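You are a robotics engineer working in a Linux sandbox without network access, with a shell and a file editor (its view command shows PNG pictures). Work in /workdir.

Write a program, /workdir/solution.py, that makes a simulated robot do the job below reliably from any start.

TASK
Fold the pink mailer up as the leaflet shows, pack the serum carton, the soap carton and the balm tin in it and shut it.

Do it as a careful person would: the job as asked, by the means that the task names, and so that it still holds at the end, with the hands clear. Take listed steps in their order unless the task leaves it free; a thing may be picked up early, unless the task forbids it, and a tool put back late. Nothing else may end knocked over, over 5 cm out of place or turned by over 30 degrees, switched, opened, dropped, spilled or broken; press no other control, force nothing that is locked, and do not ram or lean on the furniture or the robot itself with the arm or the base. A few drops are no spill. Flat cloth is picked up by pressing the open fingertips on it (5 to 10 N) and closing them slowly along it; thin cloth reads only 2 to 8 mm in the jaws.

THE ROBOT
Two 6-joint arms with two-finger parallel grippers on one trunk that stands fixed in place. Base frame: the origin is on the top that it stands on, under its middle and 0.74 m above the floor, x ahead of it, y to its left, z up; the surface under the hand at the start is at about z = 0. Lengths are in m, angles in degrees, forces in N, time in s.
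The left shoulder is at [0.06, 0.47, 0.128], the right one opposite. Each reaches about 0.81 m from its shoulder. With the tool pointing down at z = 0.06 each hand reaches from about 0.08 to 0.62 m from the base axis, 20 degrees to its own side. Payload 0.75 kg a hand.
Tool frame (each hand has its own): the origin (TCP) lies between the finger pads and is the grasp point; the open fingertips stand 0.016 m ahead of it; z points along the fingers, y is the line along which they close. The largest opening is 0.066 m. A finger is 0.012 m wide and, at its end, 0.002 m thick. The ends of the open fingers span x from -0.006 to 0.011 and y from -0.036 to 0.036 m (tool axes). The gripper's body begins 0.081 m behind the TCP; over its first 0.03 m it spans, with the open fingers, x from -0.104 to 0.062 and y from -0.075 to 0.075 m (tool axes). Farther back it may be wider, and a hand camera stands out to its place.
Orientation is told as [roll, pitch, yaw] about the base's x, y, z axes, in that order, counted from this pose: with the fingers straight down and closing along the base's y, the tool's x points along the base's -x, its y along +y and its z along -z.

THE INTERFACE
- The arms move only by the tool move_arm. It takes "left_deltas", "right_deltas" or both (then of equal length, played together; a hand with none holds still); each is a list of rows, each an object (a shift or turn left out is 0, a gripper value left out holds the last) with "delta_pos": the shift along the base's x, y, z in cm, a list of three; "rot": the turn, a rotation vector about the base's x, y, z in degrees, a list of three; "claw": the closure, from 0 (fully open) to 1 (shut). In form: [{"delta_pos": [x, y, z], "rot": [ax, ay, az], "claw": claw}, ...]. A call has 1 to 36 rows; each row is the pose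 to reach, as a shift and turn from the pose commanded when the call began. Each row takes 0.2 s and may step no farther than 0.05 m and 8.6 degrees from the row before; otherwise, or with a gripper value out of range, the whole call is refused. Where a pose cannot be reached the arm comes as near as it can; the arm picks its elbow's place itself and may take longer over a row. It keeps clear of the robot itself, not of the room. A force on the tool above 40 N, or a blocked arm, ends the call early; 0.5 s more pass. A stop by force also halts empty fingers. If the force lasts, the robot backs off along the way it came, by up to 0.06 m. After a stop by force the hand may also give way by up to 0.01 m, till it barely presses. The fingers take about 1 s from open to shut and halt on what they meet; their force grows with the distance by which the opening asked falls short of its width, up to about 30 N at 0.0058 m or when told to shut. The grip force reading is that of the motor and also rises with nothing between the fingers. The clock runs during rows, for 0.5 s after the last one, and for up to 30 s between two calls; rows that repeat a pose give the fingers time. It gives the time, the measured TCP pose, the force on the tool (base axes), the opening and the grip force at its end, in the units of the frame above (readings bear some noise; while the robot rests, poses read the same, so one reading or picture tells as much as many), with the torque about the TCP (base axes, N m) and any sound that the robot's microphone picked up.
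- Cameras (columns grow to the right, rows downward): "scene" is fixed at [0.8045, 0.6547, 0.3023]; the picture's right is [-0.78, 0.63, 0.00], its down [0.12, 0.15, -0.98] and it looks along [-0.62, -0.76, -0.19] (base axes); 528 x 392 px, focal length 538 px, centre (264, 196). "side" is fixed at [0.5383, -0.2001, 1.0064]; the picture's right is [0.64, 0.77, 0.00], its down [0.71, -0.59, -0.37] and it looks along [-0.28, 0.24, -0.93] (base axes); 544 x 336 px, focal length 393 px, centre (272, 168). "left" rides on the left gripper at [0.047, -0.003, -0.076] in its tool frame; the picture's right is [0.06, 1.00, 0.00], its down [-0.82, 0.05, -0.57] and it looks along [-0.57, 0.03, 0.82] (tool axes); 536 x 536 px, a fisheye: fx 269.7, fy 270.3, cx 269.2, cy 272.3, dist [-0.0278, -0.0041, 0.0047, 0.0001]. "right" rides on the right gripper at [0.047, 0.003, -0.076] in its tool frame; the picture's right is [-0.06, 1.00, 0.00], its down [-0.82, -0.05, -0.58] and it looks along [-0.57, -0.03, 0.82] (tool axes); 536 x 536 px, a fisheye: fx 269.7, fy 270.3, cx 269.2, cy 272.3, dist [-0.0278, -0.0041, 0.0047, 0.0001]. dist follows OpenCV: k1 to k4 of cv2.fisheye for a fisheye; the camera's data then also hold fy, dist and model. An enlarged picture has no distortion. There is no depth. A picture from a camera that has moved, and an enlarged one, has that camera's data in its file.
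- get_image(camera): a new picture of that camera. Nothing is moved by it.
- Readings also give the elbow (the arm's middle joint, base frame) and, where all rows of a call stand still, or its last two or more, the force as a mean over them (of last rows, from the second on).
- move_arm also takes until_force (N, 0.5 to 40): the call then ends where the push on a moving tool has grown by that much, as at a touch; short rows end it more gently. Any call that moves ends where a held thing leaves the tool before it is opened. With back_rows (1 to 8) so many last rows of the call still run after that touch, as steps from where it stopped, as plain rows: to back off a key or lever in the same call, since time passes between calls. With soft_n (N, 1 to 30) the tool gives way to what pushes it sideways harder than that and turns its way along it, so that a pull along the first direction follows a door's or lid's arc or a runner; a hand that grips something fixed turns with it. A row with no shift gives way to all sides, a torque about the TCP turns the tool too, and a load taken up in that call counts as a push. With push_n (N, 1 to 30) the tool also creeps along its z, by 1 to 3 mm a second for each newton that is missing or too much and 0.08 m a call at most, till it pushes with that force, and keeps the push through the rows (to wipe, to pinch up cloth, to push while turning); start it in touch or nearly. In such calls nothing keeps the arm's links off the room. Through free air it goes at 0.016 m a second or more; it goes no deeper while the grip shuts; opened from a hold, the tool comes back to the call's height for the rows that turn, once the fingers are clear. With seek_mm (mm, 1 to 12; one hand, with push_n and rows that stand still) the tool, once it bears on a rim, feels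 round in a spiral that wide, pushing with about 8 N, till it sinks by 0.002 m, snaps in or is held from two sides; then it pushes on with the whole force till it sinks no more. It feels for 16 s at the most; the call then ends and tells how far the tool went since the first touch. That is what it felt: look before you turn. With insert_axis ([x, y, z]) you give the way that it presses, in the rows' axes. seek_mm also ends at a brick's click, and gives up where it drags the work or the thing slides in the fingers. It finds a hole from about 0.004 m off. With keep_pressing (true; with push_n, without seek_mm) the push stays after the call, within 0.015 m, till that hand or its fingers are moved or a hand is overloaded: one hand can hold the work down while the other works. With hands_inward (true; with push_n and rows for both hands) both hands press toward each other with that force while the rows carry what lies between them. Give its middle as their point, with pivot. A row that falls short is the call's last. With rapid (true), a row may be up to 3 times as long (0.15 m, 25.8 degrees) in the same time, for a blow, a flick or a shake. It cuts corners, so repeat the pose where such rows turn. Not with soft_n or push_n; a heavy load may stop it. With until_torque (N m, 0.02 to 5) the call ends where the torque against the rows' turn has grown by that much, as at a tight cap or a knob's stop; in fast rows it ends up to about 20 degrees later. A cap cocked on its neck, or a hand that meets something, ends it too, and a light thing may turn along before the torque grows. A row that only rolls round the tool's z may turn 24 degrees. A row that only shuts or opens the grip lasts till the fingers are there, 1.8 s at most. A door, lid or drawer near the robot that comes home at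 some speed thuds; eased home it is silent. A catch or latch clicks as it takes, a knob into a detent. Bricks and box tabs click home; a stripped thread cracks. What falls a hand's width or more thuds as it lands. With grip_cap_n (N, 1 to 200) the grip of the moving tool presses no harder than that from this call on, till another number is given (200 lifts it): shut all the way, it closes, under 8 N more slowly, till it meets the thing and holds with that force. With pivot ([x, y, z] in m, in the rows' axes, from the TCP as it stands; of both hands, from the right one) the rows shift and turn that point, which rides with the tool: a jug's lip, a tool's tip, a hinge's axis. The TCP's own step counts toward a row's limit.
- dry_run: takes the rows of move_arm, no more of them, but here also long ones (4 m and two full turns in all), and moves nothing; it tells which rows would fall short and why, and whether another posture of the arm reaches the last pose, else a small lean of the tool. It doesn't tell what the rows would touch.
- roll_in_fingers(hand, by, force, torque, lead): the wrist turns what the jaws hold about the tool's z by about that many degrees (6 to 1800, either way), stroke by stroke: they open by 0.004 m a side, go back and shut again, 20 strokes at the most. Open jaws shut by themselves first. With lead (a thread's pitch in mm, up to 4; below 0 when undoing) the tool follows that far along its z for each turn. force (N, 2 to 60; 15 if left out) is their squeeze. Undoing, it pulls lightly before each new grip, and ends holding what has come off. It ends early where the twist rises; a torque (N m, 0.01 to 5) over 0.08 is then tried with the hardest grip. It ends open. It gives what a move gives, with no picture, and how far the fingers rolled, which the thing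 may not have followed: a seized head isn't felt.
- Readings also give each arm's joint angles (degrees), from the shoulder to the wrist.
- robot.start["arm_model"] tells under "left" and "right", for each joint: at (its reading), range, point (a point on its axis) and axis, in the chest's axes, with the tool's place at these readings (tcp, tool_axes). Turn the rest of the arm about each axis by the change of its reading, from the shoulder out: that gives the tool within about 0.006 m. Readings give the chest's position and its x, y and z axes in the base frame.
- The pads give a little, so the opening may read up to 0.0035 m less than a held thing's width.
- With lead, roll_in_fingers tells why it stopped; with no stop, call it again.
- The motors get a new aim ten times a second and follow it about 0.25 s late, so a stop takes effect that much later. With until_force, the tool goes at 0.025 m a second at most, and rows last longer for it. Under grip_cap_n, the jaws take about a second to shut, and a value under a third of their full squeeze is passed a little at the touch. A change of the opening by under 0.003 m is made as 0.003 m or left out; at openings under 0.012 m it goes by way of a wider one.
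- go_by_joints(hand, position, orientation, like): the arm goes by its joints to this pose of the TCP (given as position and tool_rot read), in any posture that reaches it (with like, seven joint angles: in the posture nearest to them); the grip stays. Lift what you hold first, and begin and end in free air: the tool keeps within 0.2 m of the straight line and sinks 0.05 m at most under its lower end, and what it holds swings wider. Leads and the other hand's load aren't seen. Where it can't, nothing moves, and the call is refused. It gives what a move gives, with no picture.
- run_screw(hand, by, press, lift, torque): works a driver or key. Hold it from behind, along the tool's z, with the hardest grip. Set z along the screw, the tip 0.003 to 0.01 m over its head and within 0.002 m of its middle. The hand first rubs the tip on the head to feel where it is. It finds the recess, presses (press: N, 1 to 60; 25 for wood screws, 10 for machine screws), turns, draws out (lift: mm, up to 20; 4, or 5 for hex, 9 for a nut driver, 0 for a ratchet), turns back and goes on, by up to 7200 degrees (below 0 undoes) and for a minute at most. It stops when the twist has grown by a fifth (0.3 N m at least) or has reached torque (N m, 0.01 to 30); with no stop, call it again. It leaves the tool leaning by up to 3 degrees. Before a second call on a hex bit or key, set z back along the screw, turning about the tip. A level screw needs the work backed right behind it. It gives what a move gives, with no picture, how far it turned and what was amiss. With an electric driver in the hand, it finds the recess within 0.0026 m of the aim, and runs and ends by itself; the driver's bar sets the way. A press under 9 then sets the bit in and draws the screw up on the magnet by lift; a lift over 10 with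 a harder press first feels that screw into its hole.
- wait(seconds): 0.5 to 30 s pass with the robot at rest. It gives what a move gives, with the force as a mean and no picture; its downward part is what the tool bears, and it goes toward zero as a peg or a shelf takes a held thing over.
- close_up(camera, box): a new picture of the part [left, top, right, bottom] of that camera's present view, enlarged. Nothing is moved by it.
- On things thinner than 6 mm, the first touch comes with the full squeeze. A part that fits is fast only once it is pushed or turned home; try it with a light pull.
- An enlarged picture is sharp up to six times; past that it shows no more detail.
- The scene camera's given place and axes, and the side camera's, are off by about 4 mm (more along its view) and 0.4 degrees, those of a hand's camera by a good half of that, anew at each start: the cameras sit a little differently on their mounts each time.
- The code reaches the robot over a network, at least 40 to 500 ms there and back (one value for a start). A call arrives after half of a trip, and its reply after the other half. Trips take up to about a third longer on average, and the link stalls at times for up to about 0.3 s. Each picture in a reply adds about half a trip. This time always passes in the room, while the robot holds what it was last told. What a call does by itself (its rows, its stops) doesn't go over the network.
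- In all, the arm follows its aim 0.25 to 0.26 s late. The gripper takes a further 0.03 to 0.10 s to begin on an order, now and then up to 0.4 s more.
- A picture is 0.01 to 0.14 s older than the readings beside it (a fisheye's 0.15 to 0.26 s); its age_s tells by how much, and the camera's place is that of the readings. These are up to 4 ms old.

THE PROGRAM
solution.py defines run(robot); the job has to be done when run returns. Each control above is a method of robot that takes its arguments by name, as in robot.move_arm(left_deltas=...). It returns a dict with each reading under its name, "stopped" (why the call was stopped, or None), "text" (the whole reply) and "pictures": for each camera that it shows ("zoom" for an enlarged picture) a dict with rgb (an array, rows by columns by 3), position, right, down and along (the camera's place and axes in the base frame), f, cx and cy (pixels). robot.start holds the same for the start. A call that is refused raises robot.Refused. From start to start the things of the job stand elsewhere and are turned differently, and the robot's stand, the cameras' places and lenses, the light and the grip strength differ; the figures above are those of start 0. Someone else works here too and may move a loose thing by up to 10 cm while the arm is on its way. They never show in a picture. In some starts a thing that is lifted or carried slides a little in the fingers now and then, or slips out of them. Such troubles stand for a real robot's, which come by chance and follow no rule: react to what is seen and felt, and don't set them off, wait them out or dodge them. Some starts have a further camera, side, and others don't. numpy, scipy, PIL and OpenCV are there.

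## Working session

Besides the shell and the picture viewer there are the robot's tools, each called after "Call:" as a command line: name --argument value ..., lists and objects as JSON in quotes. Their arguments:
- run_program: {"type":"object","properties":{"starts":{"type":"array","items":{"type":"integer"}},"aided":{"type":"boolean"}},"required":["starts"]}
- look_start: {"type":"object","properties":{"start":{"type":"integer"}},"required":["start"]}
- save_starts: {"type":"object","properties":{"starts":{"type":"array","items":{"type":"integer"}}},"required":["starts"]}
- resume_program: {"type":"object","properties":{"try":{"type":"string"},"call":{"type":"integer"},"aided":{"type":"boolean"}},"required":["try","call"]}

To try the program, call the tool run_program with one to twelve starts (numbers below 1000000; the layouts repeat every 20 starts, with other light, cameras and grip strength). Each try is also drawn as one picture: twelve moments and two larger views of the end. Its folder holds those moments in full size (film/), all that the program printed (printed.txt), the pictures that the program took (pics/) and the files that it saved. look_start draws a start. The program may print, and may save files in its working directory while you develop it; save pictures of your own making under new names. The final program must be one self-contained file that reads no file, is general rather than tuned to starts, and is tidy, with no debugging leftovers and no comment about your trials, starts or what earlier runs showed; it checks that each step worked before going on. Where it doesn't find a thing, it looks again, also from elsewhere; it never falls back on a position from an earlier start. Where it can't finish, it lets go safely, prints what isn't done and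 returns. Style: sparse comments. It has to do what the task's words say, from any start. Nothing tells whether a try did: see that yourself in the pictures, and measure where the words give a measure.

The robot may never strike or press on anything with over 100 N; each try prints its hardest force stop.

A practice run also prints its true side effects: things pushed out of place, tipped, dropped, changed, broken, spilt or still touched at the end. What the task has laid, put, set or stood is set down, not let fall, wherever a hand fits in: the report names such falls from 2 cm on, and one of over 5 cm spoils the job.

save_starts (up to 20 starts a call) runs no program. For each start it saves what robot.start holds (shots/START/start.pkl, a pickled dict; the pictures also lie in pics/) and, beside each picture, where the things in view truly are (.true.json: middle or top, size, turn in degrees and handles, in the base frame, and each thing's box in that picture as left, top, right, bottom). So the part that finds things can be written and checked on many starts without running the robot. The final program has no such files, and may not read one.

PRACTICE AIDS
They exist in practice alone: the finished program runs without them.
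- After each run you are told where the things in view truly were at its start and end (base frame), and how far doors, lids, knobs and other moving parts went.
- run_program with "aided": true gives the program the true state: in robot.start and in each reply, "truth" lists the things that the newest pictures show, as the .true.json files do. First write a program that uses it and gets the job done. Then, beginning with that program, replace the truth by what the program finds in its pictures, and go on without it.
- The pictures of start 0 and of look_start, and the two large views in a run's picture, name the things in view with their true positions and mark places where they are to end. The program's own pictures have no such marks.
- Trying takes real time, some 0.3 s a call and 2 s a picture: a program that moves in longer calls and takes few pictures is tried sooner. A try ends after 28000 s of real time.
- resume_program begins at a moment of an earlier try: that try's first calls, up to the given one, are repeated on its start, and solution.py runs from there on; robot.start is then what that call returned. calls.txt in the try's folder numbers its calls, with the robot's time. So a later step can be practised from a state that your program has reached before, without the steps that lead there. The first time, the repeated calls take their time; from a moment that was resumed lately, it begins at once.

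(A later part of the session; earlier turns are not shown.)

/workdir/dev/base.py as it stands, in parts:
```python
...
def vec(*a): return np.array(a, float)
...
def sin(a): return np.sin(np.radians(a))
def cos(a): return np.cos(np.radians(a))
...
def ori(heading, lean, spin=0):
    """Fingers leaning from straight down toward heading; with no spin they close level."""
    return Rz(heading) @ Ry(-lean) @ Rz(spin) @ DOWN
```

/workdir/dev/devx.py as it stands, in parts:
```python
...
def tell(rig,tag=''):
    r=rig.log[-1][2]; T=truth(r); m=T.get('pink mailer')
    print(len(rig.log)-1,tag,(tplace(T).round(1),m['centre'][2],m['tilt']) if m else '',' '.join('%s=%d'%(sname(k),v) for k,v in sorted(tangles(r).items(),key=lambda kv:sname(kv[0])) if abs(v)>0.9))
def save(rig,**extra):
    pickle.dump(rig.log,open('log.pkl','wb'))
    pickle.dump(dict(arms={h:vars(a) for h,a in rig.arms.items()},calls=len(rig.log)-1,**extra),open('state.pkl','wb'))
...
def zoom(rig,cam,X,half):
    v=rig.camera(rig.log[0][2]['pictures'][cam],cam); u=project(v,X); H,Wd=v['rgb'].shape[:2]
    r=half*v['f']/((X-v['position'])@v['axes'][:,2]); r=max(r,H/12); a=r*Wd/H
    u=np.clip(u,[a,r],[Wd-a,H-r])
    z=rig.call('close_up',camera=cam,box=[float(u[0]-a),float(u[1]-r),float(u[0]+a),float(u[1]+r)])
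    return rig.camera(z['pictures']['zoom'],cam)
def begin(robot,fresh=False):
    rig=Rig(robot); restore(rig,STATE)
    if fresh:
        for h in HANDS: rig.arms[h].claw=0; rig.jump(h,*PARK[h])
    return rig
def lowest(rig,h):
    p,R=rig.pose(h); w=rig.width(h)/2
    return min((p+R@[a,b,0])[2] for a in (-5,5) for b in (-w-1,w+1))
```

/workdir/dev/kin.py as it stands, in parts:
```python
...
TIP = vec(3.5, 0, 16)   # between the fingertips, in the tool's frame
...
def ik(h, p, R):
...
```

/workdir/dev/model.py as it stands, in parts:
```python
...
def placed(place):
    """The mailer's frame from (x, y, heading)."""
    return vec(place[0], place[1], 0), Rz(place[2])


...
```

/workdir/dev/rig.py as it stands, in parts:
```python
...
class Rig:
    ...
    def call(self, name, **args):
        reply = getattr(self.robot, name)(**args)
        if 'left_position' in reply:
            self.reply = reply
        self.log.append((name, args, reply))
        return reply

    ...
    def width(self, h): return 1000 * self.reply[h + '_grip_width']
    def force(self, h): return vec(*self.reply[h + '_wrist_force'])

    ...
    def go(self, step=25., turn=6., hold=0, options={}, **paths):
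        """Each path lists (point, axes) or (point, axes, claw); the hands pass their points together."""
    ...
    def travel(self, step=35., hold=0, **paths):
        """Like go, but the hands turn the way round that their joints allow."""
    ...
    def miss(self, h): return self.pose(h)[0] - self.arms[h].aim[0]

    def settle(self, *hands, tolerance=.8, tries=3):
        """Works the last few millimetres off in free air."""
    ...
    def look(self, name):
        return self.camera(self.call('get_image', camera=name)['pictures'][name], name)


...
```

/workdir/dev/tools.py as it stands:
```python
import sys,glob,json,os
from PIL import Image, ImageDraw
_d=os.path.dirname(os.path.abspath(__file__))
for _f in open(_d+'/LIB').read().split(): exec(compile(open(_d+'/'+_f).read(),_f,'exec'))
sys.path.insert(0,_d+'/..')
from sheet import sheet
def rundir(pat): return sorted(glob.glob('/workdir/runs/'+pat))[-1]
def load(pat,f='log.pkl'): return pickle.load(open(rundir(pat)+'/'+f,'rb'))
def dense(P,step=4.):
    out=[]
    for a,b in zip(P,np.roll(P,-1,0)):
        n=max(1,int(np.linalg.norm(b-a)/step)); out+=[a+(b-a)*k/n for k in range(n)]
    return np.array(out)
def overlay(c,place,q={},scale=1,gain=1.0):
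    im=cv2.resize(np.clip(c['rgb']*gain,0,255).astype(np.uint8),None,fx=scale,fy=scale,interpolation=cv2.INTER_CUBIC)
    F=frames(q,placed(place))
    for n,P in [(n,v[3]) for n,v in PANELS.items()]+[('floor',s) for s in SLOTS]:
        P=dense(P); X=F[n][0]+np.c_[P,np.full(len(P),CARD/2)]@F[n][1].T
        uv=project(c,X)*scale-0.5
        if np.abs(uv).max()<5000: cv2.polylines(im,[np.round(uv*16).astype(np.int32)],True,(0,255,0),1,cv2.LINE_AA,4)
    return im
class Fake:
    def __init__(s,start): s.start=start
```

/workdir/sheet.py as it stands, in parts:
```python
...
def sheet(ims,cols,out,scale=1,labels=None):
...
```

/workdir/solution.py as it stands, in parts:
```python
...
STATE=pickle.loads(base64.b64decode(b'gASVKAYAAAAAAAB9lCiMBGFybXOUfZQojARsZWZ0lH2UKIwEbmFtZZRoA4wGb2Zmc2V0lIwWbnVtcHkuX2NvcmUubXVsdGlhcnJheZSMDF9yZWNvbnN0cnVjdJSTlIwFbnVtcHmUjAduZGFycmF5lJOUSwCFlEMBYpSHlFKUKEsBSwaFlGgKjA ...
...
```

View /workdir/start0/pics/000_side.png

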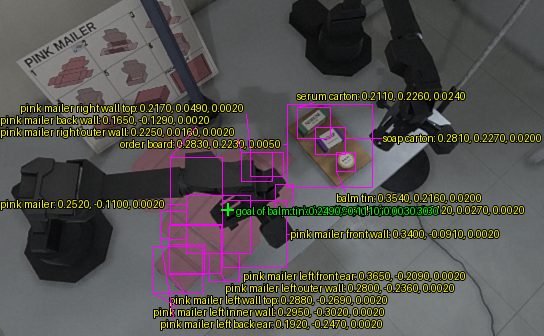

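View /workdir/start0/pics/000_scene.png

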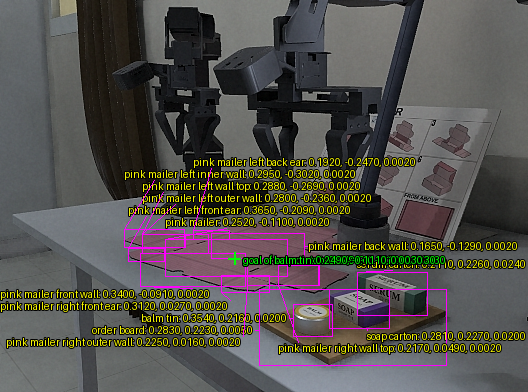

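View /workdir/runs/010_start4/film.png

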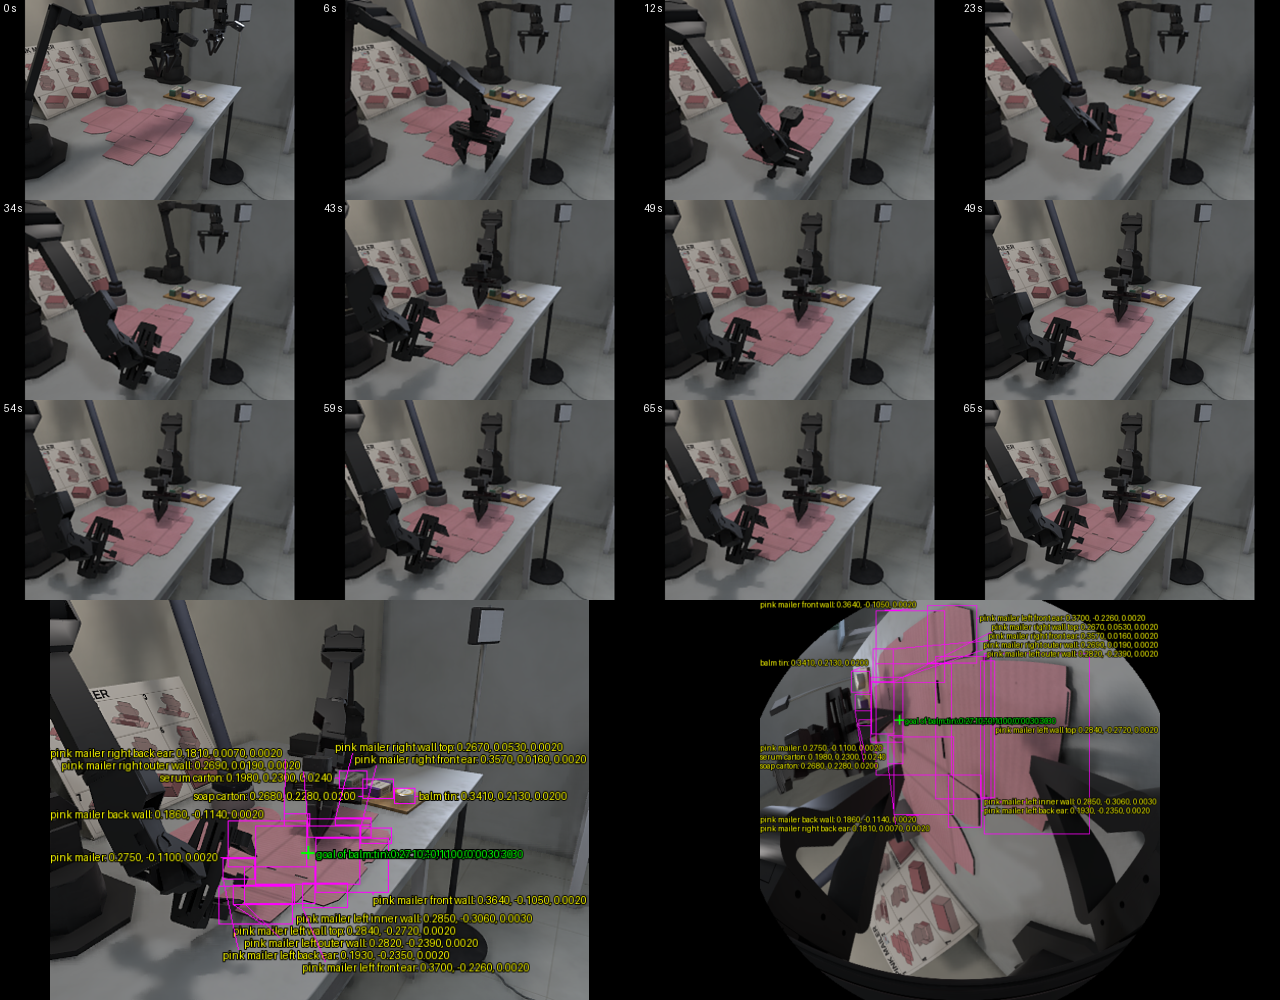

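View /workdir/runs/010_start4/pics/038_zoom.png

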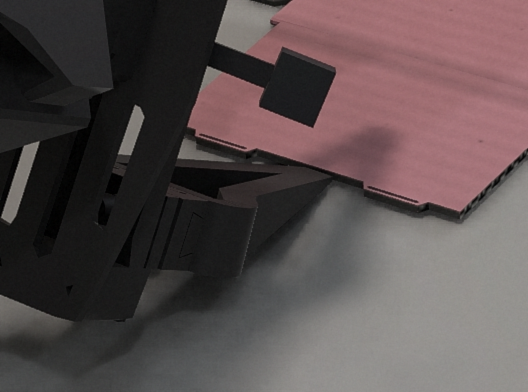

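```bash
cd /workdir; python3 -c "
import json
T=json.load(open('shots/4/pics/000_scene.true.json')) if __import__('os').path.exists('shots/4/pics/000_scene.true.json') else None
import glob; print(glob.glob('shots/4/*')+glob.glob('shots/4/pics/*'))
print(json.dumps(T)[:3500])
"
```

```text
['shots/4/start.pkl', 'shots/4/pics', 'shots/4/pics/000_scene.png', 'shots/4/pics/000_left.json', 'shots/4/pics/000_left.png', 'shots/4/pics/000_side.true.json', 'shots/4/pics/000_scene.json', 'shots/4/pics/000_scene.true.json', 'shots/4/pics/000_right.true.json', 'shots/4/pics/000_right.png', 'shots/4/pics/000_left.true.json', 'shots/4/pics/000_side.json', 'shots/4/pics/000_right.json', 'shots/4/pics/000_side.png']
{"time_s": 0.0, "things": [{"name": "pink mailer", "centre": [0.277, -0.128, 0.002], "size": [0.196, 0.118, 0.003], "yaw": 93.0, "tilt": 0, "foot_top_z": [0.0, 0.003], "box": [196, 224, 300, 283]}, {"name": "serum carton", "centre": [0.198, 0.23, 0.024], "size": [0.096, 0.029, 0.029], "yaw": 88.0, "tilt": 0, "foot_top_z": [0.009, 0.038], "box": [282, 167, 310, 190]}, {"name": "pink mailer inside", "top": [0.273, -0.128, 0.003], "size": [0.152, 0.091], "yaw": 93.0}, {"name": "soap carton", "centre": [0.268, 0.228, 0.02], "size": [0.068, 0.044, 0.022], "yaw": 81.0, "tilt": 0, "foot_top_z": [0.009, 0.031], "box": [306, 175, 336, 194]}, {"name": "balm tin", "centre": [0.341, 0.213, 0.02], "size": [0.048, 0.048, 0.022], "yaw": 85.0, "tilt": 0, "foot_top_z": [0.009, 0.031], "box": [337, 184, 357, 199]}, {"name": "pink mailer right outer wall", "centre": [0.27, 0.001, 0.002], "moves": "turns", "axis": [1.0, 0.06, 0.0], "pivot": [0.271, -0.029, 0.002], "now": -0.0, "shut_open": [90.0, 0.0], "box": [248, 213, 311, 236]}, {"name": "pink mailer right front ear", "centre": [0.358, -0.001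, 0.002], "handles": [[0.353, 0.019, 0.002]], "moves": "turns", "axis": [1.0, 0.06, 0.0], "pivot": [0.362, -0.028, 0.002], "now": -0.0, "shut_open": [90.0, 0.0], "box": [301, 226, 331, 242]}, {"name": "pink mailer front wall", "centre": [0.366, -0.122, 0.002], "moves": "turns", "axis": [0.06, -1.0, 0.0], "pivot": [0.336, -0.124, 0.002], "now": 0.0, "shut_open": [90.0, 0.0], "box": [256, 236, 328, 292]}, {"name": "pink mailer right wall top", "centre": [0.268, 0.035, 0.002], "moves": "turns", "axis": [1.0, 0.06, 0.0], "pivot": [0.268, 0.031, 0.002], "now": 0.0, "shut_open": [90.0, 0.0], "box": [263, 213, 310, 223]}, {"name": "pink mailer right back ear", "centre": [0.182, -0.012, 0.002], "handles": [[0.185, 0.009, 0.002]], "moves": "turns", "axis": [1.0, 0.06, 0.0], "pivot": [0.182, -0.038, 0.002], "now": 0.0, "shut_open": [90.0, 0.0], "box": [224, 212, 257, 224]}, {"name": "pink mailer back wall", "centre": [0.188, -0.133, 0.002], "moves": "turns", "axis": [-0.06, 1.0, 0.0], "pivot": [0.218, -0.131, 0.002], "now": -0.0, "shut_open": [90.0, 0.0], "box": [168, 219, 247, 266]}, {"name": "pink mailer right inner wall", "centre": [0.266, 0.068, 0.002], "handles": [[0.264, 0.09, 0.002]], "moves": "turns", "axis": [1.0, 0.06, 0.0], "pivot": [0.267, 0.038, 0.002], "now": 0.0, "shut_open": [90.0, 0.0], "box": [264, 204, 319, 223]}, {"name": "order board", "centre": [0.27, 0.224, 0.005], "size": [0.13, 0.22, 0.009], "yaw": 85.0, "tilt": 0, "foot_top_z": [0.0, 0.009], "box": [270, 177, 372, 211]}, {"name": "pink mailer left outer wall", "centre": [0.285, -0.256, 0.002], "moves": "turns", "axis": [-1.0, -0.06, 0.0], "pivot": [0.283, -0.226, 0.002], "now": -0.0, "shut_open": [90.0, 0.0], "box": [173, 266, 255, 303]}, {"name": "pink mailer right lid wing", "centre": [0.093, -0.029, 0.002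], "handles": [[0.079, -0.008, 0.002]], "moves": "turns", "axis": [1.0, 0.06, 0.0], "pivot": [0.097, -0.051, 0.002], "now": 0.0, "shut_open": [90.0, 0.0], "box": [180, 205, 222, 220]}, {"name": "pink mailer left front ear", "centre": [0.373, -0.243, 0.002], "handles": [[0.37, -0.264, 0.002]], "moves": "turns", "axis": [-1.0, -0.06, 0.0], "pivot": [0.373, -0.217, 0.002], "now": -0.0, "shut_open": [90.0, 0.0], "box": [243, 282, 288, 307]}]}
```

```bash
cd /workdir/dev; cat > e6.py <<'EOF'
def run(robot):
    rig=begin(robot,True); place=STATE['place']
    P,M=placed(place); W=lambda *a:P+M@vec(*a); y=place[2]
    try:
        L=ori(-75,35)
        R=ori(90+y,15,90); f=R[:,1]*33*np.sign(-R[2,1])
        rig.travel(left=[(W(0,40,60),L,1)],right=[(W(0,-230,60)-f,R,0)])
        rig.go(step=10,left=[(W(0,40,12),L)],right=[(W(0,-230,10)-f,R)]); rig.settle('left','right')
        rig.go(step=2,left=[(W(0,40,1),L)],right=[(W(0,-230,1.5)-f,R)],hold=1)
        print(lowest(rig,'left'),lowest(rig,'right'),rig.miss('left'),rig.miss('right'),rig.force('left'),rig.force('right'))
        z0=1.5+rig.miss('right')[2]
        rig.look('scene');tell(rig)
        for v,z in ((-226,-1),(-223,-.5),(-221,0),(-221,2),(-221,4),(-220.5,7),(-220,12),(-219,20),(-216,30),(-208,45)):
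            rig.go(step=1.5,right=[(W(0,v,z0+z)-f,R)]); tell(rig,(v,z));print('   ',rig.miss('right'),rig.force('right'))
            if z in (0,7,30): zoom(rig,'scene',W(0,-220,z),50)
    finally: pickle.dump(rig.log,open('log.pkl','wb'))
EOF
cd ..; ./mk e6.py '009*'
```

```text
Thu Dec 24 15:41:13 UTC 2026
```

Call:
run_program --starts '[4]' --aided true

```text
start 4: the program crashed; ended at 4 s after 2 calls; force stops 0; side effects: none; picture: runs/011_start4/film.png
truly, at the start (base frame, m): pink mailer middle [0.277, -0.128, 0.002], turned 93.0 degrees; serum carton middle [0.198, 0.23, 0.024], turned 88.0 degrees; pink mailer inside top [0.273, -0.128, 0.003], turned 93.0 degrees; soap carton middle [0.268, 0.228, 0.02], turned 81.0 degrees; balm tin middle [0.341, 0.213, 0.02], turned 85.0 degrees; pink mailer right outer wall middle [0.27, 0.001, 0.002], turned to -0.0 degrees (shut 90.0, open 0.0); pink mailer right front ear middle [0.358, -0.001, 0.002], turned to -0.0 degrees (shut 90.0, open 0.0); pink mailer front wall middle [0.366, -0.122, 0.002], turned to 0.0 degrees (shut 90.0, open 0.0); pink mailer right wall top middle [0.268, 0.035, 0.002], turned to 0.0 degrees (shut 90.0, open 0.0); pink mailer right back ear middle [0.182, -0.012, 0.002], turned to 0.0 degrees (shut 90.0, open 0.0); pink mailer back wall middle [0.188, -0.133, 0.002], turned to -0.0 degrees (shut 90.0, open 0.0); pink mailer right inner wall middle [0.266, 0.068, 0.002], turned to 0.0 degrees (shut 90.0, open 0.0); order board middle [0.27, 0.224, 0.005], turned 85.0 degrees; pink mailer left outer wall middle [0.285, -0.256, 0.002], turned to -0.0 degrees (shut 90.0, open 0.0); pink mailer right lid wing middle [0.093, -0.029, 0.002], turned to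 0.0 degrees (shut 90.0, open 0.0); pink mailer left front ear middle [0.373, -0.243, 0.002], turned to -0.0 degrees (shut 90.0, open 0.0)
truly, at the end (base frame, m): pink mailer middle [0.277, -0.128, 0.002], turned 93.0 degrees; serum carton middle [0.198, 0.23, 0.024], turned 88.0 degrees; pink mailer inside top [0.273, -0.128, 0.003], turned 93.0 degrees; soap carton middle [0.268, 0.228, 0.02], turned 81.0 degrees; balm tin middle [0.341, 0.213, 0.02], turned 85.0 degrees; pink mailer left inner wall middle [0.289, -0.323, 0.002], turned to 0.0 degrees (shut 90.0, open 0.0); pink mailer left wall top middle [0.287, -0.29, 0.002], turned to 0.0 degrees (shut 90.0, open 0.0); pink mailer left outer wall middle [0.285, -0.256, 0.002], turned to -0.0 degrees (shut 90.0, open 0.0); pink mailer left front ear middle [0.373, -0.243, 0.002], turned to -0.0 degrees (shut 90.0, open 0.0); order board middle [0.27, 0.224, 0.005], turned 85.0 degrees; pink mailer left back ear middle [0.196, -0.254, 0.002], turned to 0.0 degrees (shut 90.0, open 0.0); pink mailer left lid wing middle [0.106, -0.248, 0.002], turned to 0.0 degrees (shut 90.0, open 0.0); pink mailer front wall middle [0.366, -0.122, 0.002], turned to 0.0 degrees (shut 90.0, open 0.0); pink mailer back wall middle [0.188, -0.133, 0.002], turned to -0.0 degrees (shut 90.0, open 0.0); pink mailer right inner wall middle [0.266, 0.068, 0.002], turned to 0.0 degrees (shut 90.0, open 0.0); pink mailer lid middle [0.1, -0.138, 0.002], turned to -0.0 degrees (shut 90.0, open 0.0)
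truly, parts that move: pink mailer right outer wall turns from 90 (shut) to 0 (open) degrees: -0 at the start, -0 to -0 on the way, -0 at the end; pink mailer right front ear turns from 90 (shut) to 0 (open) degrees: -0 at the start, -0 to -0 on the way, -0 at the end; pink mailer front wall turns from 90 (shut) to 0 (open) degrees: 0 at the start, 0 to 0 on the way, 0 at the end; pink mailer right wall top turns from 90 (shut) to 0 (open) degrees: 0 at the start, 0 to 0 on the way, 0 at the end; pink mailer right back ear turns from 90 (shut) to 0 (open) degrees: 0 at the start, 0 to 0 on the way, 0 at the end; pink mailer back wall turns from 90 (shut) to 0 (open) degrees: -0 at the start, -0 to -0 on the way, -0 at the end; pink mailer right inner wall turns from 90 (shut) to 0 (open) degrees: 0 at the start, 0 to 0 on the way, 0 at the end; pink mailer left outer wall turns from 90 (shut) to 0 (open) degrees: -0 at the start, -0 to -0 on the way, -0 at the end
Traceback (most recent call last):
  File "solution.py", line 537, in run
    rig.travel(left=[(W(0,40,60),L,1)],right=[(W(0,-230,60)-f,R,0)])
    ~~~~~~~~~~^^^^^^^^^^^^^^^^^^^^^^^^^^^^^^^^^^^^^^^^^^^^^^^^^^^^^^
  File "solution.py", line 211, in travel
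    return self.go(step=45, turn=8, hold=hold, **fine)
           ~~~~~~~^^^^^^^^^^^^^^^^^^^^^^^^^^^^^^^^^^^^
  File "solution.py", line 185, in go
    raise Stuck('the %s hand cannot reach %s %s' % (h, p.round(), q.round()))
<run_path>.Stuck: the right hand cannot reach [ 282. -326.   69.] [  22.  -14.  136.   17.   53. -173.]
```

```bash
cd /workdir; sed -i 's/R=ori(90+y,15,90)/R=ori(90+y,15,-90)/' dev/e6.py; ./mk e6.py '009*'; python3 -c "
import pickle
s=pickle.load(open('shots/4/start.pkl','rb'))
for j in s['arm_model']['right']['joints'] if 'joints' in s['arm_model']['right'] else s['arm_model']['right']: print(j)
"
```

```text
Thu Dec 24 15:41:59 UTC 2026
at
range
point
axis
slides
tcp
tool_axes
```

Call:
run_program --starts '[4]' --aided true

```text
start 4: the program ran to its end; ended at 30 s after 22 calls; force stops 0; side effects: mailer is still touched; picture: runs/012_start4/film.png
truly, at the start (base frame, m): pink mailer middle [0.277, -0.128, 0.002], turned 93.0 degrees; serum carton middle [0.198, 0.23, 0.024], turned 88.0 degrees; pink mailer inside top [0.273, -0.128, 0.003], turned 93.0 degrees; soap carton middle [0.268, 0.228, 0.02], turned 81.0 degrees; balm tin middle [0.341, 0.213, 0.02], turned 85.0 degrees; pink mailer right outer wall middle [0.27, 0.001, 0.002], turned to -0.0 degrees (shut 90.0, open 0.0); pink mailer right front ear middle [0.358, -0.001, 0.002], turned to -0.0 degrees (shut 90.0, open 0.0); pink mailer front wall middle [0.366, -0.122, 0.002], turned to 0.0 degrees (shut 90.0, open 0.0); pink mailer right wall top middle [0.268, 0.035, 0.002], turned to 0.0 degrees (shut 90.0, open 0.0); pink mailer right back ear middle [0.182, -0.012, 0.002], turned to 0.0 degrees (shut 90.0, open 0.0); pink mailer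 back wall middle [0.188, -0.133, 0.002], turned to -0.0 degrees (shut 90.0, open 0.0); pink mailer right inner wall middle [0.266, 0.068, 0.002], turned to 0.0 degrees (shut 90.0, open 0.0); order board middle [0.27, 0.224, 0.005], turned 85.0 degrees; pink mailer left outer wall middle [0.285, -0.256, 0.002], turned to -0.0 degrees (shut 90.0, open 0.0); pink mailer right lid wing middle [0.093, -0.029, 0.002], turned to 0.0 degrees (shut 90.0, open 0.0); pink mailer left front ear middle [0.373, -0.243, 0.002], turned to -0.0 degrees (shut 90.0, open 0.0)
truly, at the end (base frame, m): pink mailer middle [0.278, -0.128, 0.002], turned 93.0 degrees; serum carton middle [0.198, 0.23, 0.024], turned 88.0 degrees; pink mailer inside top [0.274, -0.129, 0.003], turned 93.0 degrees; soap carton middle [0.268, 0.228, 0.02], turned 81.0 degrees; balm tin middle [0.341, 0.213, 0.02], turned 85.0 degrees; pink mailer left inner wall middle [0.289, -0.324, 0.002], turned to -0.3 degrees (shut 90.0, open 0.0); pink mailer left wall top middle [0.287, -0.291, 0.002], turned to -0.3 degrees (shut 90.0, open 0.0); pink mailer right outer wall middle [0.271, 0.0, 0.002], turned to 0.0 degrees (shut 90.0, open 0.0); pink mailer left outer wall middle [0.285, -0.257, 0.002], turned to 0.3 degrees (shut 90.0, open 0.0); pink mailer front wall middle [0.367, -0.123, 0.002], turned to 0.0 degrees (shut 90.0, open 0.0); pink mailer back wall middle [0.188, -0.133, 0.002], turned to -0.0 degrees (shut 90.0, open 0.0); pink mailer right front ear middle [0.359, -0.002, 0.002], turned to 0.0 degrees (shut 90.0, open 0.0); pink mailer right back ear middle [0.183, -0.012, 0.002], turned to 0.0 degrees (shut 90.0, open 0.0); pink mailer right wall top middle [0.269, 0.034, 0.002], turned to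 -0.0 degrees (shut 90.0, open 0.0); pink mailer left front ear middle [0.373, -0.244, 0.002], turned to -0.0 degrees (shut 90.0, open 0.0); pink mailer left back ear middle [0.197, -0.254, 0.002], turned to 0.0 degrees (shut 90.0, open 0.0)
truly, parts that move: pink mailer right outer wall turns from 90 (shut) to 0 (open) degrees: -0 at the start, -0 to -0 on the way, 0 at the end; pink mailer right front ear turns from 90 (shut) to 0 (open) degrees: -0 at the start, -0 to -0 on the way, 0 at the end; pink mailer front wall turns from 90 (shut) to 0 (open) degrees: 0 at the start, 0 to 0 on the way, 0 at the end; pink mailer right wall top turns from 90 (shut) to 0 (open) degrees: 0 at the start, 0 to 0 on the way, -0 at the end; pink mailer right back ear turns from 90 (shut) to 0 (open) degrees: 0 at the start, 0 to 0 on the way, 0 at the end; pink mailer back wall turns from 90 (shut) to 0 (open) degrees: -0 at the start, -0 to -0 on the way, -0 at the end; pink mailer right inner wall turns from 90 (shut) to 0 (open) degrees: 0 at the start, 0 to 0 on the way, 0 at the end; pink mailer left outer wall turns from 90 (shut) to 0 (open) degrees: -0 at the start, -0 to 6.9 on the way, 0.3 at the end
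4.260425434587479 2.345052379557634 [ 2.4 -1.4  6.2] [-0.4 -0.3  1.1] [-1.   1.9  4.4] [-1.5 -0.8 10.3]
9  (array([ 277.8, -128.8,    3.2]), 0.002, 0) 
10 (-226, -1) (array([ 277.8, -128.8,    3.2]), 0.002, 0) 
    [ 0.6 -4.4  1. ] [-5.5 -6.5  8.8]
11 (-223, -0.5) (array([ 277.8, -128.8,    3.2]), 0.002, 0) 
    [ 0.8 -7.2  0.4] [-7.9 -9.7 12.2]
12 (-221, 0) (array([ 277.8, -128.8,    3.2]), 0.002, 0) 
    [ 0.8 -4.1 -0.1] [-1.2 -5.1  4.1]
14 (-221, 2) (array([ 278. , -128.8,    3.4]), 0.002, 0) 
    [ 1.  -3.9 -1.1] [ 1.1 -3.1 -1.2]
15 (-221, 4) (array([ 277.8, -128.8,    3.2]), 0.002, 0) 
    [ 0.5 -3.7 -1.7] [ 1.  -5.6 -1.3]
16 (-220.5, 7) (array([ 277.8, -128.6,    3.2]), 0.002, 0) ou-=2
    [ 0.  -4.  -0.9] [ 0.4 -3.5 -0.7]
18 (-220, 12) (array([ 277.8, -128.6,    3.2]), 0.002, 0) in-=1 ou-=3 to-=1
    [-0.1 -4.4 -1.3] [ 0.1 -2.8 -2.2]
19 (-219, 20) (array([ 277.8, -128.6,    3.2]), 0.002, 0) in-=3 ou-=5 to-=3
    [-0.1 -4.5 -1.5] [-0.3 -3.5 -2.4]
20 (-216, 30) (array([ 277.8, -128.6,    3.2]), 0.002, 0) in-=5 ou-=6 to-=6
    [ 0.4 -5.1 -1.7] [-1.4 -3.8 -1. ]
22 (-208, 45) (array([ 278. , -128.2,    3.4]), 0.002, 0) 
    [-0.1 -1.   0.2] [-0.1 -0.4 -1.3]
```

```bash
cd /workdir/dev; ls ../runs/012_start4/pics; cat ../sheet.py; python3 -c "
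from tools import *
d=rundir('012*')
ims=[np.array(Image.open(f))[...,:3] for f in sorted(glob.glob(d+'/pics/*zoom.png'))]
sheet([np.clip(i*1.6,0,255).astype(np.uint8) for i in ims],3,'/workdir/v/a.png',1)
"
```

```text
000_left.json
000_left.png
000_right.json
000_right.png
000_scene.json
000_scene.png
000_side.json
000_side.png
011_scene.json
011_scene.png
015_zoom.json
015_zoom.png
020_zoom.json
020_zoom.png
025_zoom.json
025_zoom.png
import sys,pickle,numpy as np
from PIL import Image, ImageDraw
def sheet(ims,cols,out,scale=1,labels=None):
    w=max(i.shape[1] for i in ims);h=max(i.shape[0] for i in ims)
    rows=(len(ims)+cols-1)//cols
    S=Image.new('RGB',(w*cols,h*rows))
    for k,i in enumerate(ims):
        im=Image.fromarray(i)
        if labels: ImageDraw.Draw(im).text((3,3),str(labels[k]),fill=(255,255,0))
        S.paste(im,((k%cols)*w,(k//cols)*h))
    if scale!=1: S=S.resize((int(S.width*scale),int(S.height*scale)),Image.LANCZOS)
    S.save(out)
```

View /workdir/v/a.png

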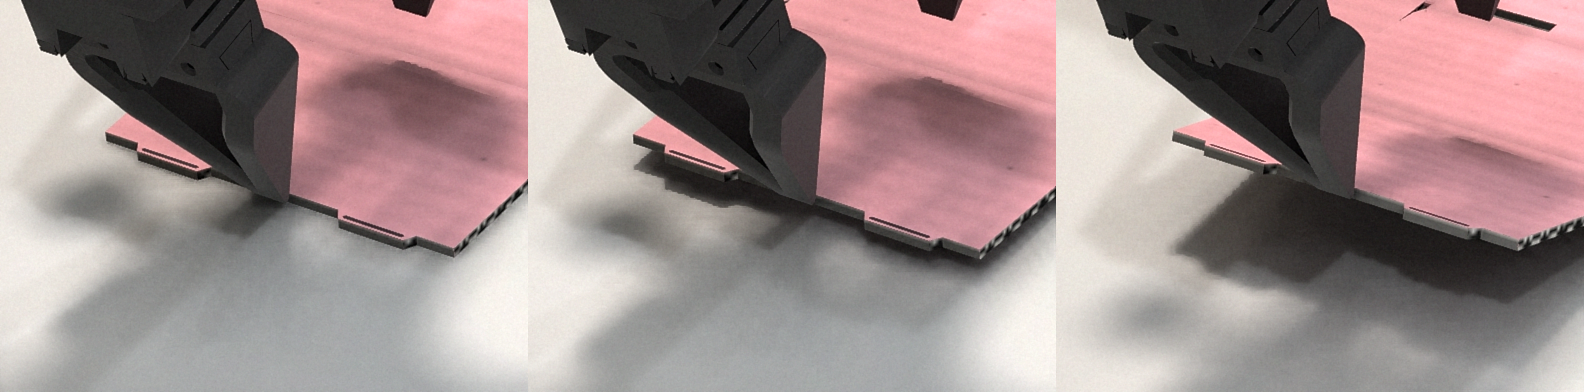

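```bash
cd /workdir/dev; cat > e7.py <<'EOF'
def run(robot):
    rig=begin(robot,True); place=STATE['place']
    P,M=placed(place); W=lambda *a:P+M@vec(*a); y=place[2]
    try:
        L=ori(-75,40)
        R=ori(180+y,15,-90); f=R[:,1]*33*np.sign(-R[2,1]); V=-60
        print(ik('right',W(122,V,0)-f-R@TIP,R))
        rig.travel(left=[(W(0,70,60),L,1)],right=[(W(125,V,60)-f,R,0)])
        rig.go(step=10,left=[(W(0,70,12),L)],right=[(W(125,V,10)-f,R)]); rig.settle('left','right')
        rig.go(step=2,left=[(W(0,70,-1),L)],right=[(W(125,V,1.5)-f,R)],hold=1)
        print(lowest(rig,'left'),lowest(rig,'right'),rig.miss('left'),rig.miss('right'),rig.force('left'),rig.force('right'))
        z0=1.5+rig.miss('right')[2]
        rig.look('scene');tell(rig)
        A=lambda t,r,out=0:W(59+r*cos(t)+out*sin(t),V,z0+.5+r*sin(t)-out*cos(t))-f
        rig.go(step=2,right=[(W(118,V,z0-.5)-f,R),(A(0,56),R)]); tell(rig,0);print('   ',rig.miss('right'),rig.force('right'))
        rig.go(step=3,right=[(A(t,57),R) for t in range(3,25,3)]); tell(rig,24);print('   ',rig.miss('right'),rig.force('right'))
        rig.go(step=3,right=[(A(t,57),R) for t in range(27,46,3)]); tell(rig,45);print('   ',rig.miss('right'),rig.force('right'))
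        zoom(rig,'scene',W(100,V,30),70)
        rig.go(step=3,right=[(A(45,72),R)]); tell(rig,'off')
        for i in range(3): rig.call('wait',seconds=3); tell(rig)
        rig.go(step=10,right=[(W(135,V,30)-f,R),(W(130,V,z0+4)-f,R)]); tell(rig,'off')
        zoom(rig,'scene',W(100,V,30),70)
    finally: save(rig,place=place,z0=z0)
EOF
cd ..; ./mk e7.py '009*'; cd dev; python3 -c "
from tools import *
for s in (90,-90): print(ik('right',vec(370,-180,30),ori(183,15,s)))
import pickle
s=pickle.load(open('../shots/4/start.pkl','rb')); print(s['arm_model']['right']['range'])"
```

```text
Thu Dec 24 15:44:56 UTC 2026
[ 39.   29.3  88.    9.1  75.1 122.7]
[ 39.   29.3  88.    9.1  75.1 -57.3]
[[-175.0, 175.0], [-104.0, 70.0], [0.0, 0.0], [2.0, 178.0], [-175.0, 175.0], [-105.0, 126.0], [-175.0, 175.0]]
```

Call:
run_program --starts '[4]' --aided true

```text
start 4: the program ran to its end; ended at 35 s after 19 calls; force stops 0; side effects: mailer is still touched; picture: runs/013_start4/film.png
truly, at the start (base frame, m): pink mailer middle [0.277, -0.128, 0.002], turned 93.0 degrees; serum carton middle [0.198, 0.23, 0.024], turned 88.0 degrees; pink mailer inside top [0.273, -0.128, 0.003], turned 93.0 degrees; soap carton middle [0.268, 0.228, 0.02], turned 81.0 degrees; balm tin middle [0.341, 0.213, 0.02], turned 85.0 degrees; pink mailer right outer wall middle [0.27, 0.001, 0.002], turned to -0.0 degrees (shut 90.0, open 0.0); pink mailer right front ear middle [0.358, -0.001, 0.002], turned to -0.0 degrees (shut 90.0, open 0.0); pink mailer front wall middle [0.366, -0.122, 0.002], turned to 0.0 degrees (shut 90.0, open 0.0); pink mailer right wall top middle [0.268, 0.035, 0.002], turned to 0.0 degrees (shut 90.0, open 0.0); pink mailer right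 back ear middle [0.182, -0.012, 0.002], turned to 0.0 degrees (shut 90.0, open 0.0); pink mailer back wall middle [0.188, -0.133, 0.002], turned to -0.0 degrees (shut 90.0, open 0.0); pink mailer right inner wall middle [0.266, 0.068, 0.002], turned to 0.0 degrees (shut 90.0, open 0.0); order board middle [0.27, 0.224, 0.005], turned 85.0 degrees; pink mailer left outer wall middle [0.285, -0.256, 0.002], turned to -0.0 degrees (shut 90.0, open 0.0); pink mailer right lid wing middle [0.093, -0.029, 0.002], turned to 0.0 degrees (shut 90.0, open 0.0); pink mailer left front ear middle [0.373, -0.243, 0.002], turned to -0.0 degrees (shut 90.0, open 0.0)
truly, at the end (base frame, m): pink mailer middle [0.276, -0.13, 0.002], turned 92.0 degrees; serum carton middle [0.198, 0.23, 0.024], turned 88.0 degrees; pink mailer inside top [0.272, -0.13, 0.003], turned 92.0 degrees; soap carton middle [0.268, 0.228, 0.02], turned 81.0 degrees; balm tin middle [0.341, 0.213, 0.02], turned 85.0 degrees; pink mailer right outer wall middle [0.271, -0.001, 0.002], turned to 0.0 degrees (shut 90.0, open 0.0); pink mailer front wall middle [0.365, -0.126, 0.002], turned to 0.3 degrees (shut 90.0, open 0.0); pink mailer left front ear middle [0.369, -0.247, 0.002], turned to -0.0 degrees (shut 90.0, open 0.0); pink mailer right wall top middle [0.269, 0.033, 0.002], turned to -0.0 degrees (shut 90.0, open 0.0); pink mailer right back ear middle [0.183, -0.012, 0.002], turned to 0.0 degrees (shut 90.0, open 0.0); pink mailer right front ear middle [0.359, -0.005, 0.002], turned to 0.0 degrees (shut 90.0, open 0.0); pink mailer back wall middle [0.186, -0.133, 0.002], turned to 0.0 degrees (shut 90.0, open 0.0); pink mailer right inner wall middle [0.268, 0.066, 0.002], turned to -0.0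 degrees (shut 90.0, open 0.0); pink mailer left outer wall middle [0.281, -0.258, 0.002], turned to -0.0 degrees (shut 90.0, open 0.0); pink mailer left wall top middle [0.282, -0.292, 0.002], turned to -0.0 degrees (shut 90.0, open 0.0); pink mailer left inner wall middle [0.284, -0.326, 0.002], turned to -0.0 degrees (shut 90.0, open 0.0)
truly, parts that move: pink mailer right outer wall turns from 90 (shut) to 0 (open) degrees: -0 at the start, -0 to -0 on the way, 0 at the end; pink mailer right front ear turns from 90 (shut) to 0 (open) degrees: -0 at the start, -0 to -0 on the way, 0 at the end; pink mailer front wall turns from 90 (shut) to 0 (open) degrees: 0 at the start, 0 to 0.4 on the way, 0.3 at the end; pink mailer right wall top turns from 90 (shut) to 0 (open) degrees: 0 at the start, 0 to 0 on the way, -0 at the end; pink mailer right back ear turns from 90 (shut) to 0 (open) degrees: 0 at the start, 0 to 0 on the way, 0 at the end; pink mailer back wall turns from 90 (shut) to 0 (open) degrees: -0 at the start, -0 to -0 on the way, 0 at the end; pink mailer right inner wall turns from 90 (shut) to 0 (open) degrees: 0 at the start, 0 to 0 on the way, -0 at the end; pink mailer left outer wall turns from 90 (shut) to 0 (open) degrees: -0 at the start, -0 to -0 on the way, -0 at the end
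[ 39.2  29.7  88.7   9.1  74.1 -57.4]
3.991896513890521 3.184893725603498 [ 1.2 -3.   8.3] [0.9 0.1 1.7] [-1.3  1.7  6.2] [-0.1 -0.2  5.5]
9  (array([ 277.6, -128.8,    3.2]), 0.002, 0) 
10 0 (array([ 276. , -129.4,    2.3]), 0.002, 0) 
    [ 2.9 -1.6  0.6] [ 3.6  0.7 -0.3]
11 24 (array([ 276. , -129.4,    2.3]), 0.002, 0) 
    [1.7 1.1 1.6] [ 2.   0.2 -1.1]
12 45 (array([ 276. , -129.4,    2.3]), 0.002, 0) 
    [ 0.6  0.2 -0.3] [ 2.1  2.3 -1.4]
14 off (array([ 276. , -129.4,    2.3]), 0.002, 0) 
15  (array([ 276. , -129.4,    2.3]), 0.002, 0) 
16  (array([ 276. , -129.6,    2.3]), 0.002, 0) 
17  (array([ 276. , -129.6,    2.3]), 0.002, 0) 
18 off (array([ 276. , -129.6,    2.3]), 0.002, 0)
```

```bash
cd /workdir/dev; cat > e8.py <<'EOF'
def run(robot):
    rig=begin(robot,True); place=STATE['place']
    P,M=placed(place); W=lambda *a:P+M@vec(*a); y=place[2]
    def at(B,lean,w):
        R=ori(y,lean,90); d=R[:,1]*np.sign(R[:,1]@M[:,0]); return B+d*w/2,R
    def say(t): tell(rig,t);print('   ',rig.miss('right'),rig.force('right'),round(rig.width('right'),1),rig.reply['right_gripper_force'])
    try:
        V=-45
        rig.travel(right=[(*at(W(56.5,V,60),-2.3,66),0)])
        rig.go(step=10,right=[at(W(56.5,V,12),-2.3,66)]); rig.settle('right',tolerance=.5)
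        rig.look('scene')
        rig.go(step=2,right=[at(W(56.5,V,2),-2.3,66)],hold=1); say('down')
        z0=2+rig.miss('right')[2]
        zoom(rig,'scene',W(90,V,0),45)
        rig.go(right=[(*at(W(56.5,V,2),-2.3,66),.2)],hold=6,options=dict(grip_cap_n=6)); say('pinch')
        w=rig.width('right')
        zoom(rig,'scene',W(90,V,0),45)
        for a in (10,25,45):
            rig.go(turn=3,right=[at(W(57,V,2),t,w) for t in np.linspace(a-10,a,4)]); say(a)
        zoom(rig,'scene',W(80,V,30),70)
        rig.go(right=[(*rig.arms['right'].aim,0)],hold=3); say('open')
        rig.go(right=[at(W(70,V,50),45,66)],hold=3); say('away')
        for i in range(3): rig.call('wait',seconds=3); tell(rig)
        zoom(rig,'scene',W(100,V,30),70)
    finally: save(rig,place=place)
EOF
cd ..; ./mk e8.py '009*'; cat >> dev/tools.py <<'EOF'
def zooms(pat,cols=4,scale=.75,gain=1.5,kind='zoom',pick=None):
    fs=[f for f in sorted(glob.glob(rundir(pat)+'/pics/*'+kind+'.png')) if '/000_' not in f]
    if pick is not None: fs=[fs[i] for i in pick]
    sheet([np.clip(np.array(Image.open(f))[...,:3]*gain,0,255).astype(np.uint8) for f in fs],min(cols,len(fs)),'/workdir/v/a.png',scale,[os.path.basename(f)[:-4] for f in fs])
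EOF
cat > z <<'EOF'
#!/bin/bash
cd /workdir/dev; p=$1; shift; python3 -c "
from tools import *
zooms('$p*',$*)"
EOF
chmod +x z
```

```text
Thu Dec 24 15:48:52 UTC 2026
```

Call:
run_program --starts '[4]' --aided true

```text
start 4: the program ran to its end; ended at 36 s after 22 calls; force stops 0; side effects: none; picture: runs/014_start4/film.png
truly, at the start (base frame, m): pink mailer middle [0.277, -0.128, 0.002], turned 93.0 degrees; serum carton middle [0.198, 0.23, 0.024], turned 88.0 degrees; pink mailer inside top [0.273, -0.128, 0.003], turned 93.0 degrees; soap carton middle [0.268, 0.228, 0.02], turned 81.0 degrees; balm tin middle [0.341, 0.213, 0.02], turned 85.0 degrees; pink mailer right outer wall middle [0.27, 0.001, 0.002], turned to -0.0 degrees (shut 90.0, open 0.0); pink mailer right front ear middle [0.358, -0.001, 0.002], turned to -0.0 degrees (shut 90.0, open 0.0); pink mailer front wall middle [0.366, -0.122, 0.002], turned to 0.0 degrees (shut 90.0, open 0.0); pink mailer right wall top middle [0.268, 0.035, 0.002], turned to 0.0 degrees (shut 90.0, open 0.0); pink mailer right back ear middle [0.182, -0.012, 0.002], turned to 0.0 degrees (shut 90.0, open 0.0); pink mailer back wall middle [0.188, -0.133, 0.002], turned to -0.0 degrees (shut 90.0, open 0.0); pink mailer right inner wall middle [0.266, 0.068, 0.002], turned to 0.0 degrees (shut 90.0, open 0.0); order board middle [0.27, 0.224, 0.005], turned 85.0 degrees; pink mailer left outer wall middle [0.285, -0.256, 0.002], turned to -0.0 degrees (shut 90.0, open 0.0); pink mailer right lid wing middle [0.093, -0.029, 0.002], turned to 0.0 degrees (shut 90.0, open 0.0); pink mailer left front ear middle [0.373, -0.243, 0.002], turned to -0.0 degrees (shut 90.0, open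 0.0)
truly, at the end (base frame, m): pink mailer middle [0.275, -0.128, 0.002], turned 93.0 degrees; serum carton middle [0.198, 0.23, 0.024], turned 88.0 degrees; pink mailer inside top [0.271, -0.128, 0.003], turned 93.0 degrees; soap carton middle [0.268, 0.228, 0.02], turned 81.0 degrees; balm tin middle [0.341, 0.213, 0.02], turned 85.0 degrees; pink mailer front wall middle [0.364, -0.123, 0.002], turned to 0.8 degrees (shut 90.0, open 0.0); pink mailer left front ear middle [0.369, -0.244, 0.002], turned to 0.0 degrees (shut 90.0, open 0.0); pink mailer left outer wall middle [0.282, -0.257, 0.002], turned to 0.1 degrees (shut 90.0, open 0.0); pink mailer left wall top middle [0.283, -0.291, 0.002], turned to -0.0 degrees (shut 90.0, open 0.0); pink mailer right front ear middle [0.356, -0.002, 0.002], turned to -0.0 degrees (shut 90.0, open 0.0); pink mailer left inner wall middle [0.285, -0.324, 0.002], turned to -0.0 degrees (shut 90.0, open 0.0); pink mailer back wall middle [0.185, -0.133, 0.002], turned to -0.0 degrees (shut 90.0, open 0.0); pink mailer right outer wall middle [0.267, 0.001, 0.002], turned to 0.0 degrees (shut 90.0, open 0.0); pink mailer left back ear middle [0.193, -0.254, 0.002], turned to 0.1 degrees (shut 90.0, open 0.0); pink mailer right wall top middle [0.266, 0.035, 0.002], turned to -0.0 degrees (shut 90.0, open 0.0); pink mailer right back ear middle [0.18, -0.012, 0.002], turned to 0.0 degrees (shut 90.0, open 0.0)
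truly, parts that move: pink mailer right outer wall turns from 90 (shut) to 0 (open) degrees: -0 at the start, -0 to -0 on the way, 0 at the end; pink mailer right front ear turns from 90 (shut) to 0 (open) degrees: -0 at the start, -0 to -0 on the way, -0 at the end; pink mailer front wall turns from 90 (shut) to 0 (open) degrees: 0 at the start, 0 to 0.8 on the way, 0.8 at the end; pink mailer right wall top turns from 90 (shut) to 0 (open) degrees: 0 at the start, 0 to 0 on the way, -0 at the end; pink mailer right back ear turns from 90 (shut) to 0 (open) degrees: 0 at the start, 0 to 0 on the way, 0 at the end; pink mailer back wall turns from 90 (shut) to 0 (open) degrees: -0 at the start, -0 to -0 on the way, -0 at the end; pink mailer right inner wall turns from 90 (shut) to 0 (open) degrees: 0 at the start, 0 to 0 on the way, 0 at the end; pink mailer left outer wall turns from 90 (shut) to 0 (open) degrees: -0 at the start, -0 to 0.2 on the way, 0.1 at the end
9 down (array([ 277. , -127.6,    3.4]), 0.002, 0) 
    [-1.   1.4  3.2] [0.7 1.6 7.1] 65.9 0.1
11 pinch (array([ 278. , -127.6,    3.4]), 0.002, 0) 
    [-1.2  1.6  3.2] [-2.2 -0.6  9.5] 64.2 4.2
13 10 (array([ 278.8, -127.2,    3.7]), 0.002, 0) 
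    [-0.5  1.9  2.8] [0.1 1.6 1.8] 54.4 0.2
14 25 (array([ 279. , -127. ,    3.6]), 0.002, 0) 
    [-0.1  1.8  2.3] [0.9 1.4 1.8] 54.2 0.0
15 45 (array([ 276.8, -127.6,    3.2]), 0.002, 0) 
    [-0.3  0.6  0.4] [0.3 1.6 1.4] 54.2 0.1
17 open (array([ 275.8, -127.6,    3.2]), 0.002, 0) 
    [2.6 0.8 4.5] [ 1.1 -3.2  4.7] 65.3 0.0
18 away (array([ 274.6, -128. ,    3.1]), 0.002, 0) 
    [-0.8 -0.5 -0.5] [ 0.1  0.2 -1.6] 65.9 0.1
19  (array([ 274.6, -128. ,    3.1]), 0.002, 0) 
20  (array([ 274.6, -128. ,    3.1]), 0.002, 0) 
21  (array([ 274.6, -128. ,    3.1]), 0.002, 0)
```

```bash
cd /workdir; ./z 014 cols=2,scale=1
```

```text
(no output)
```

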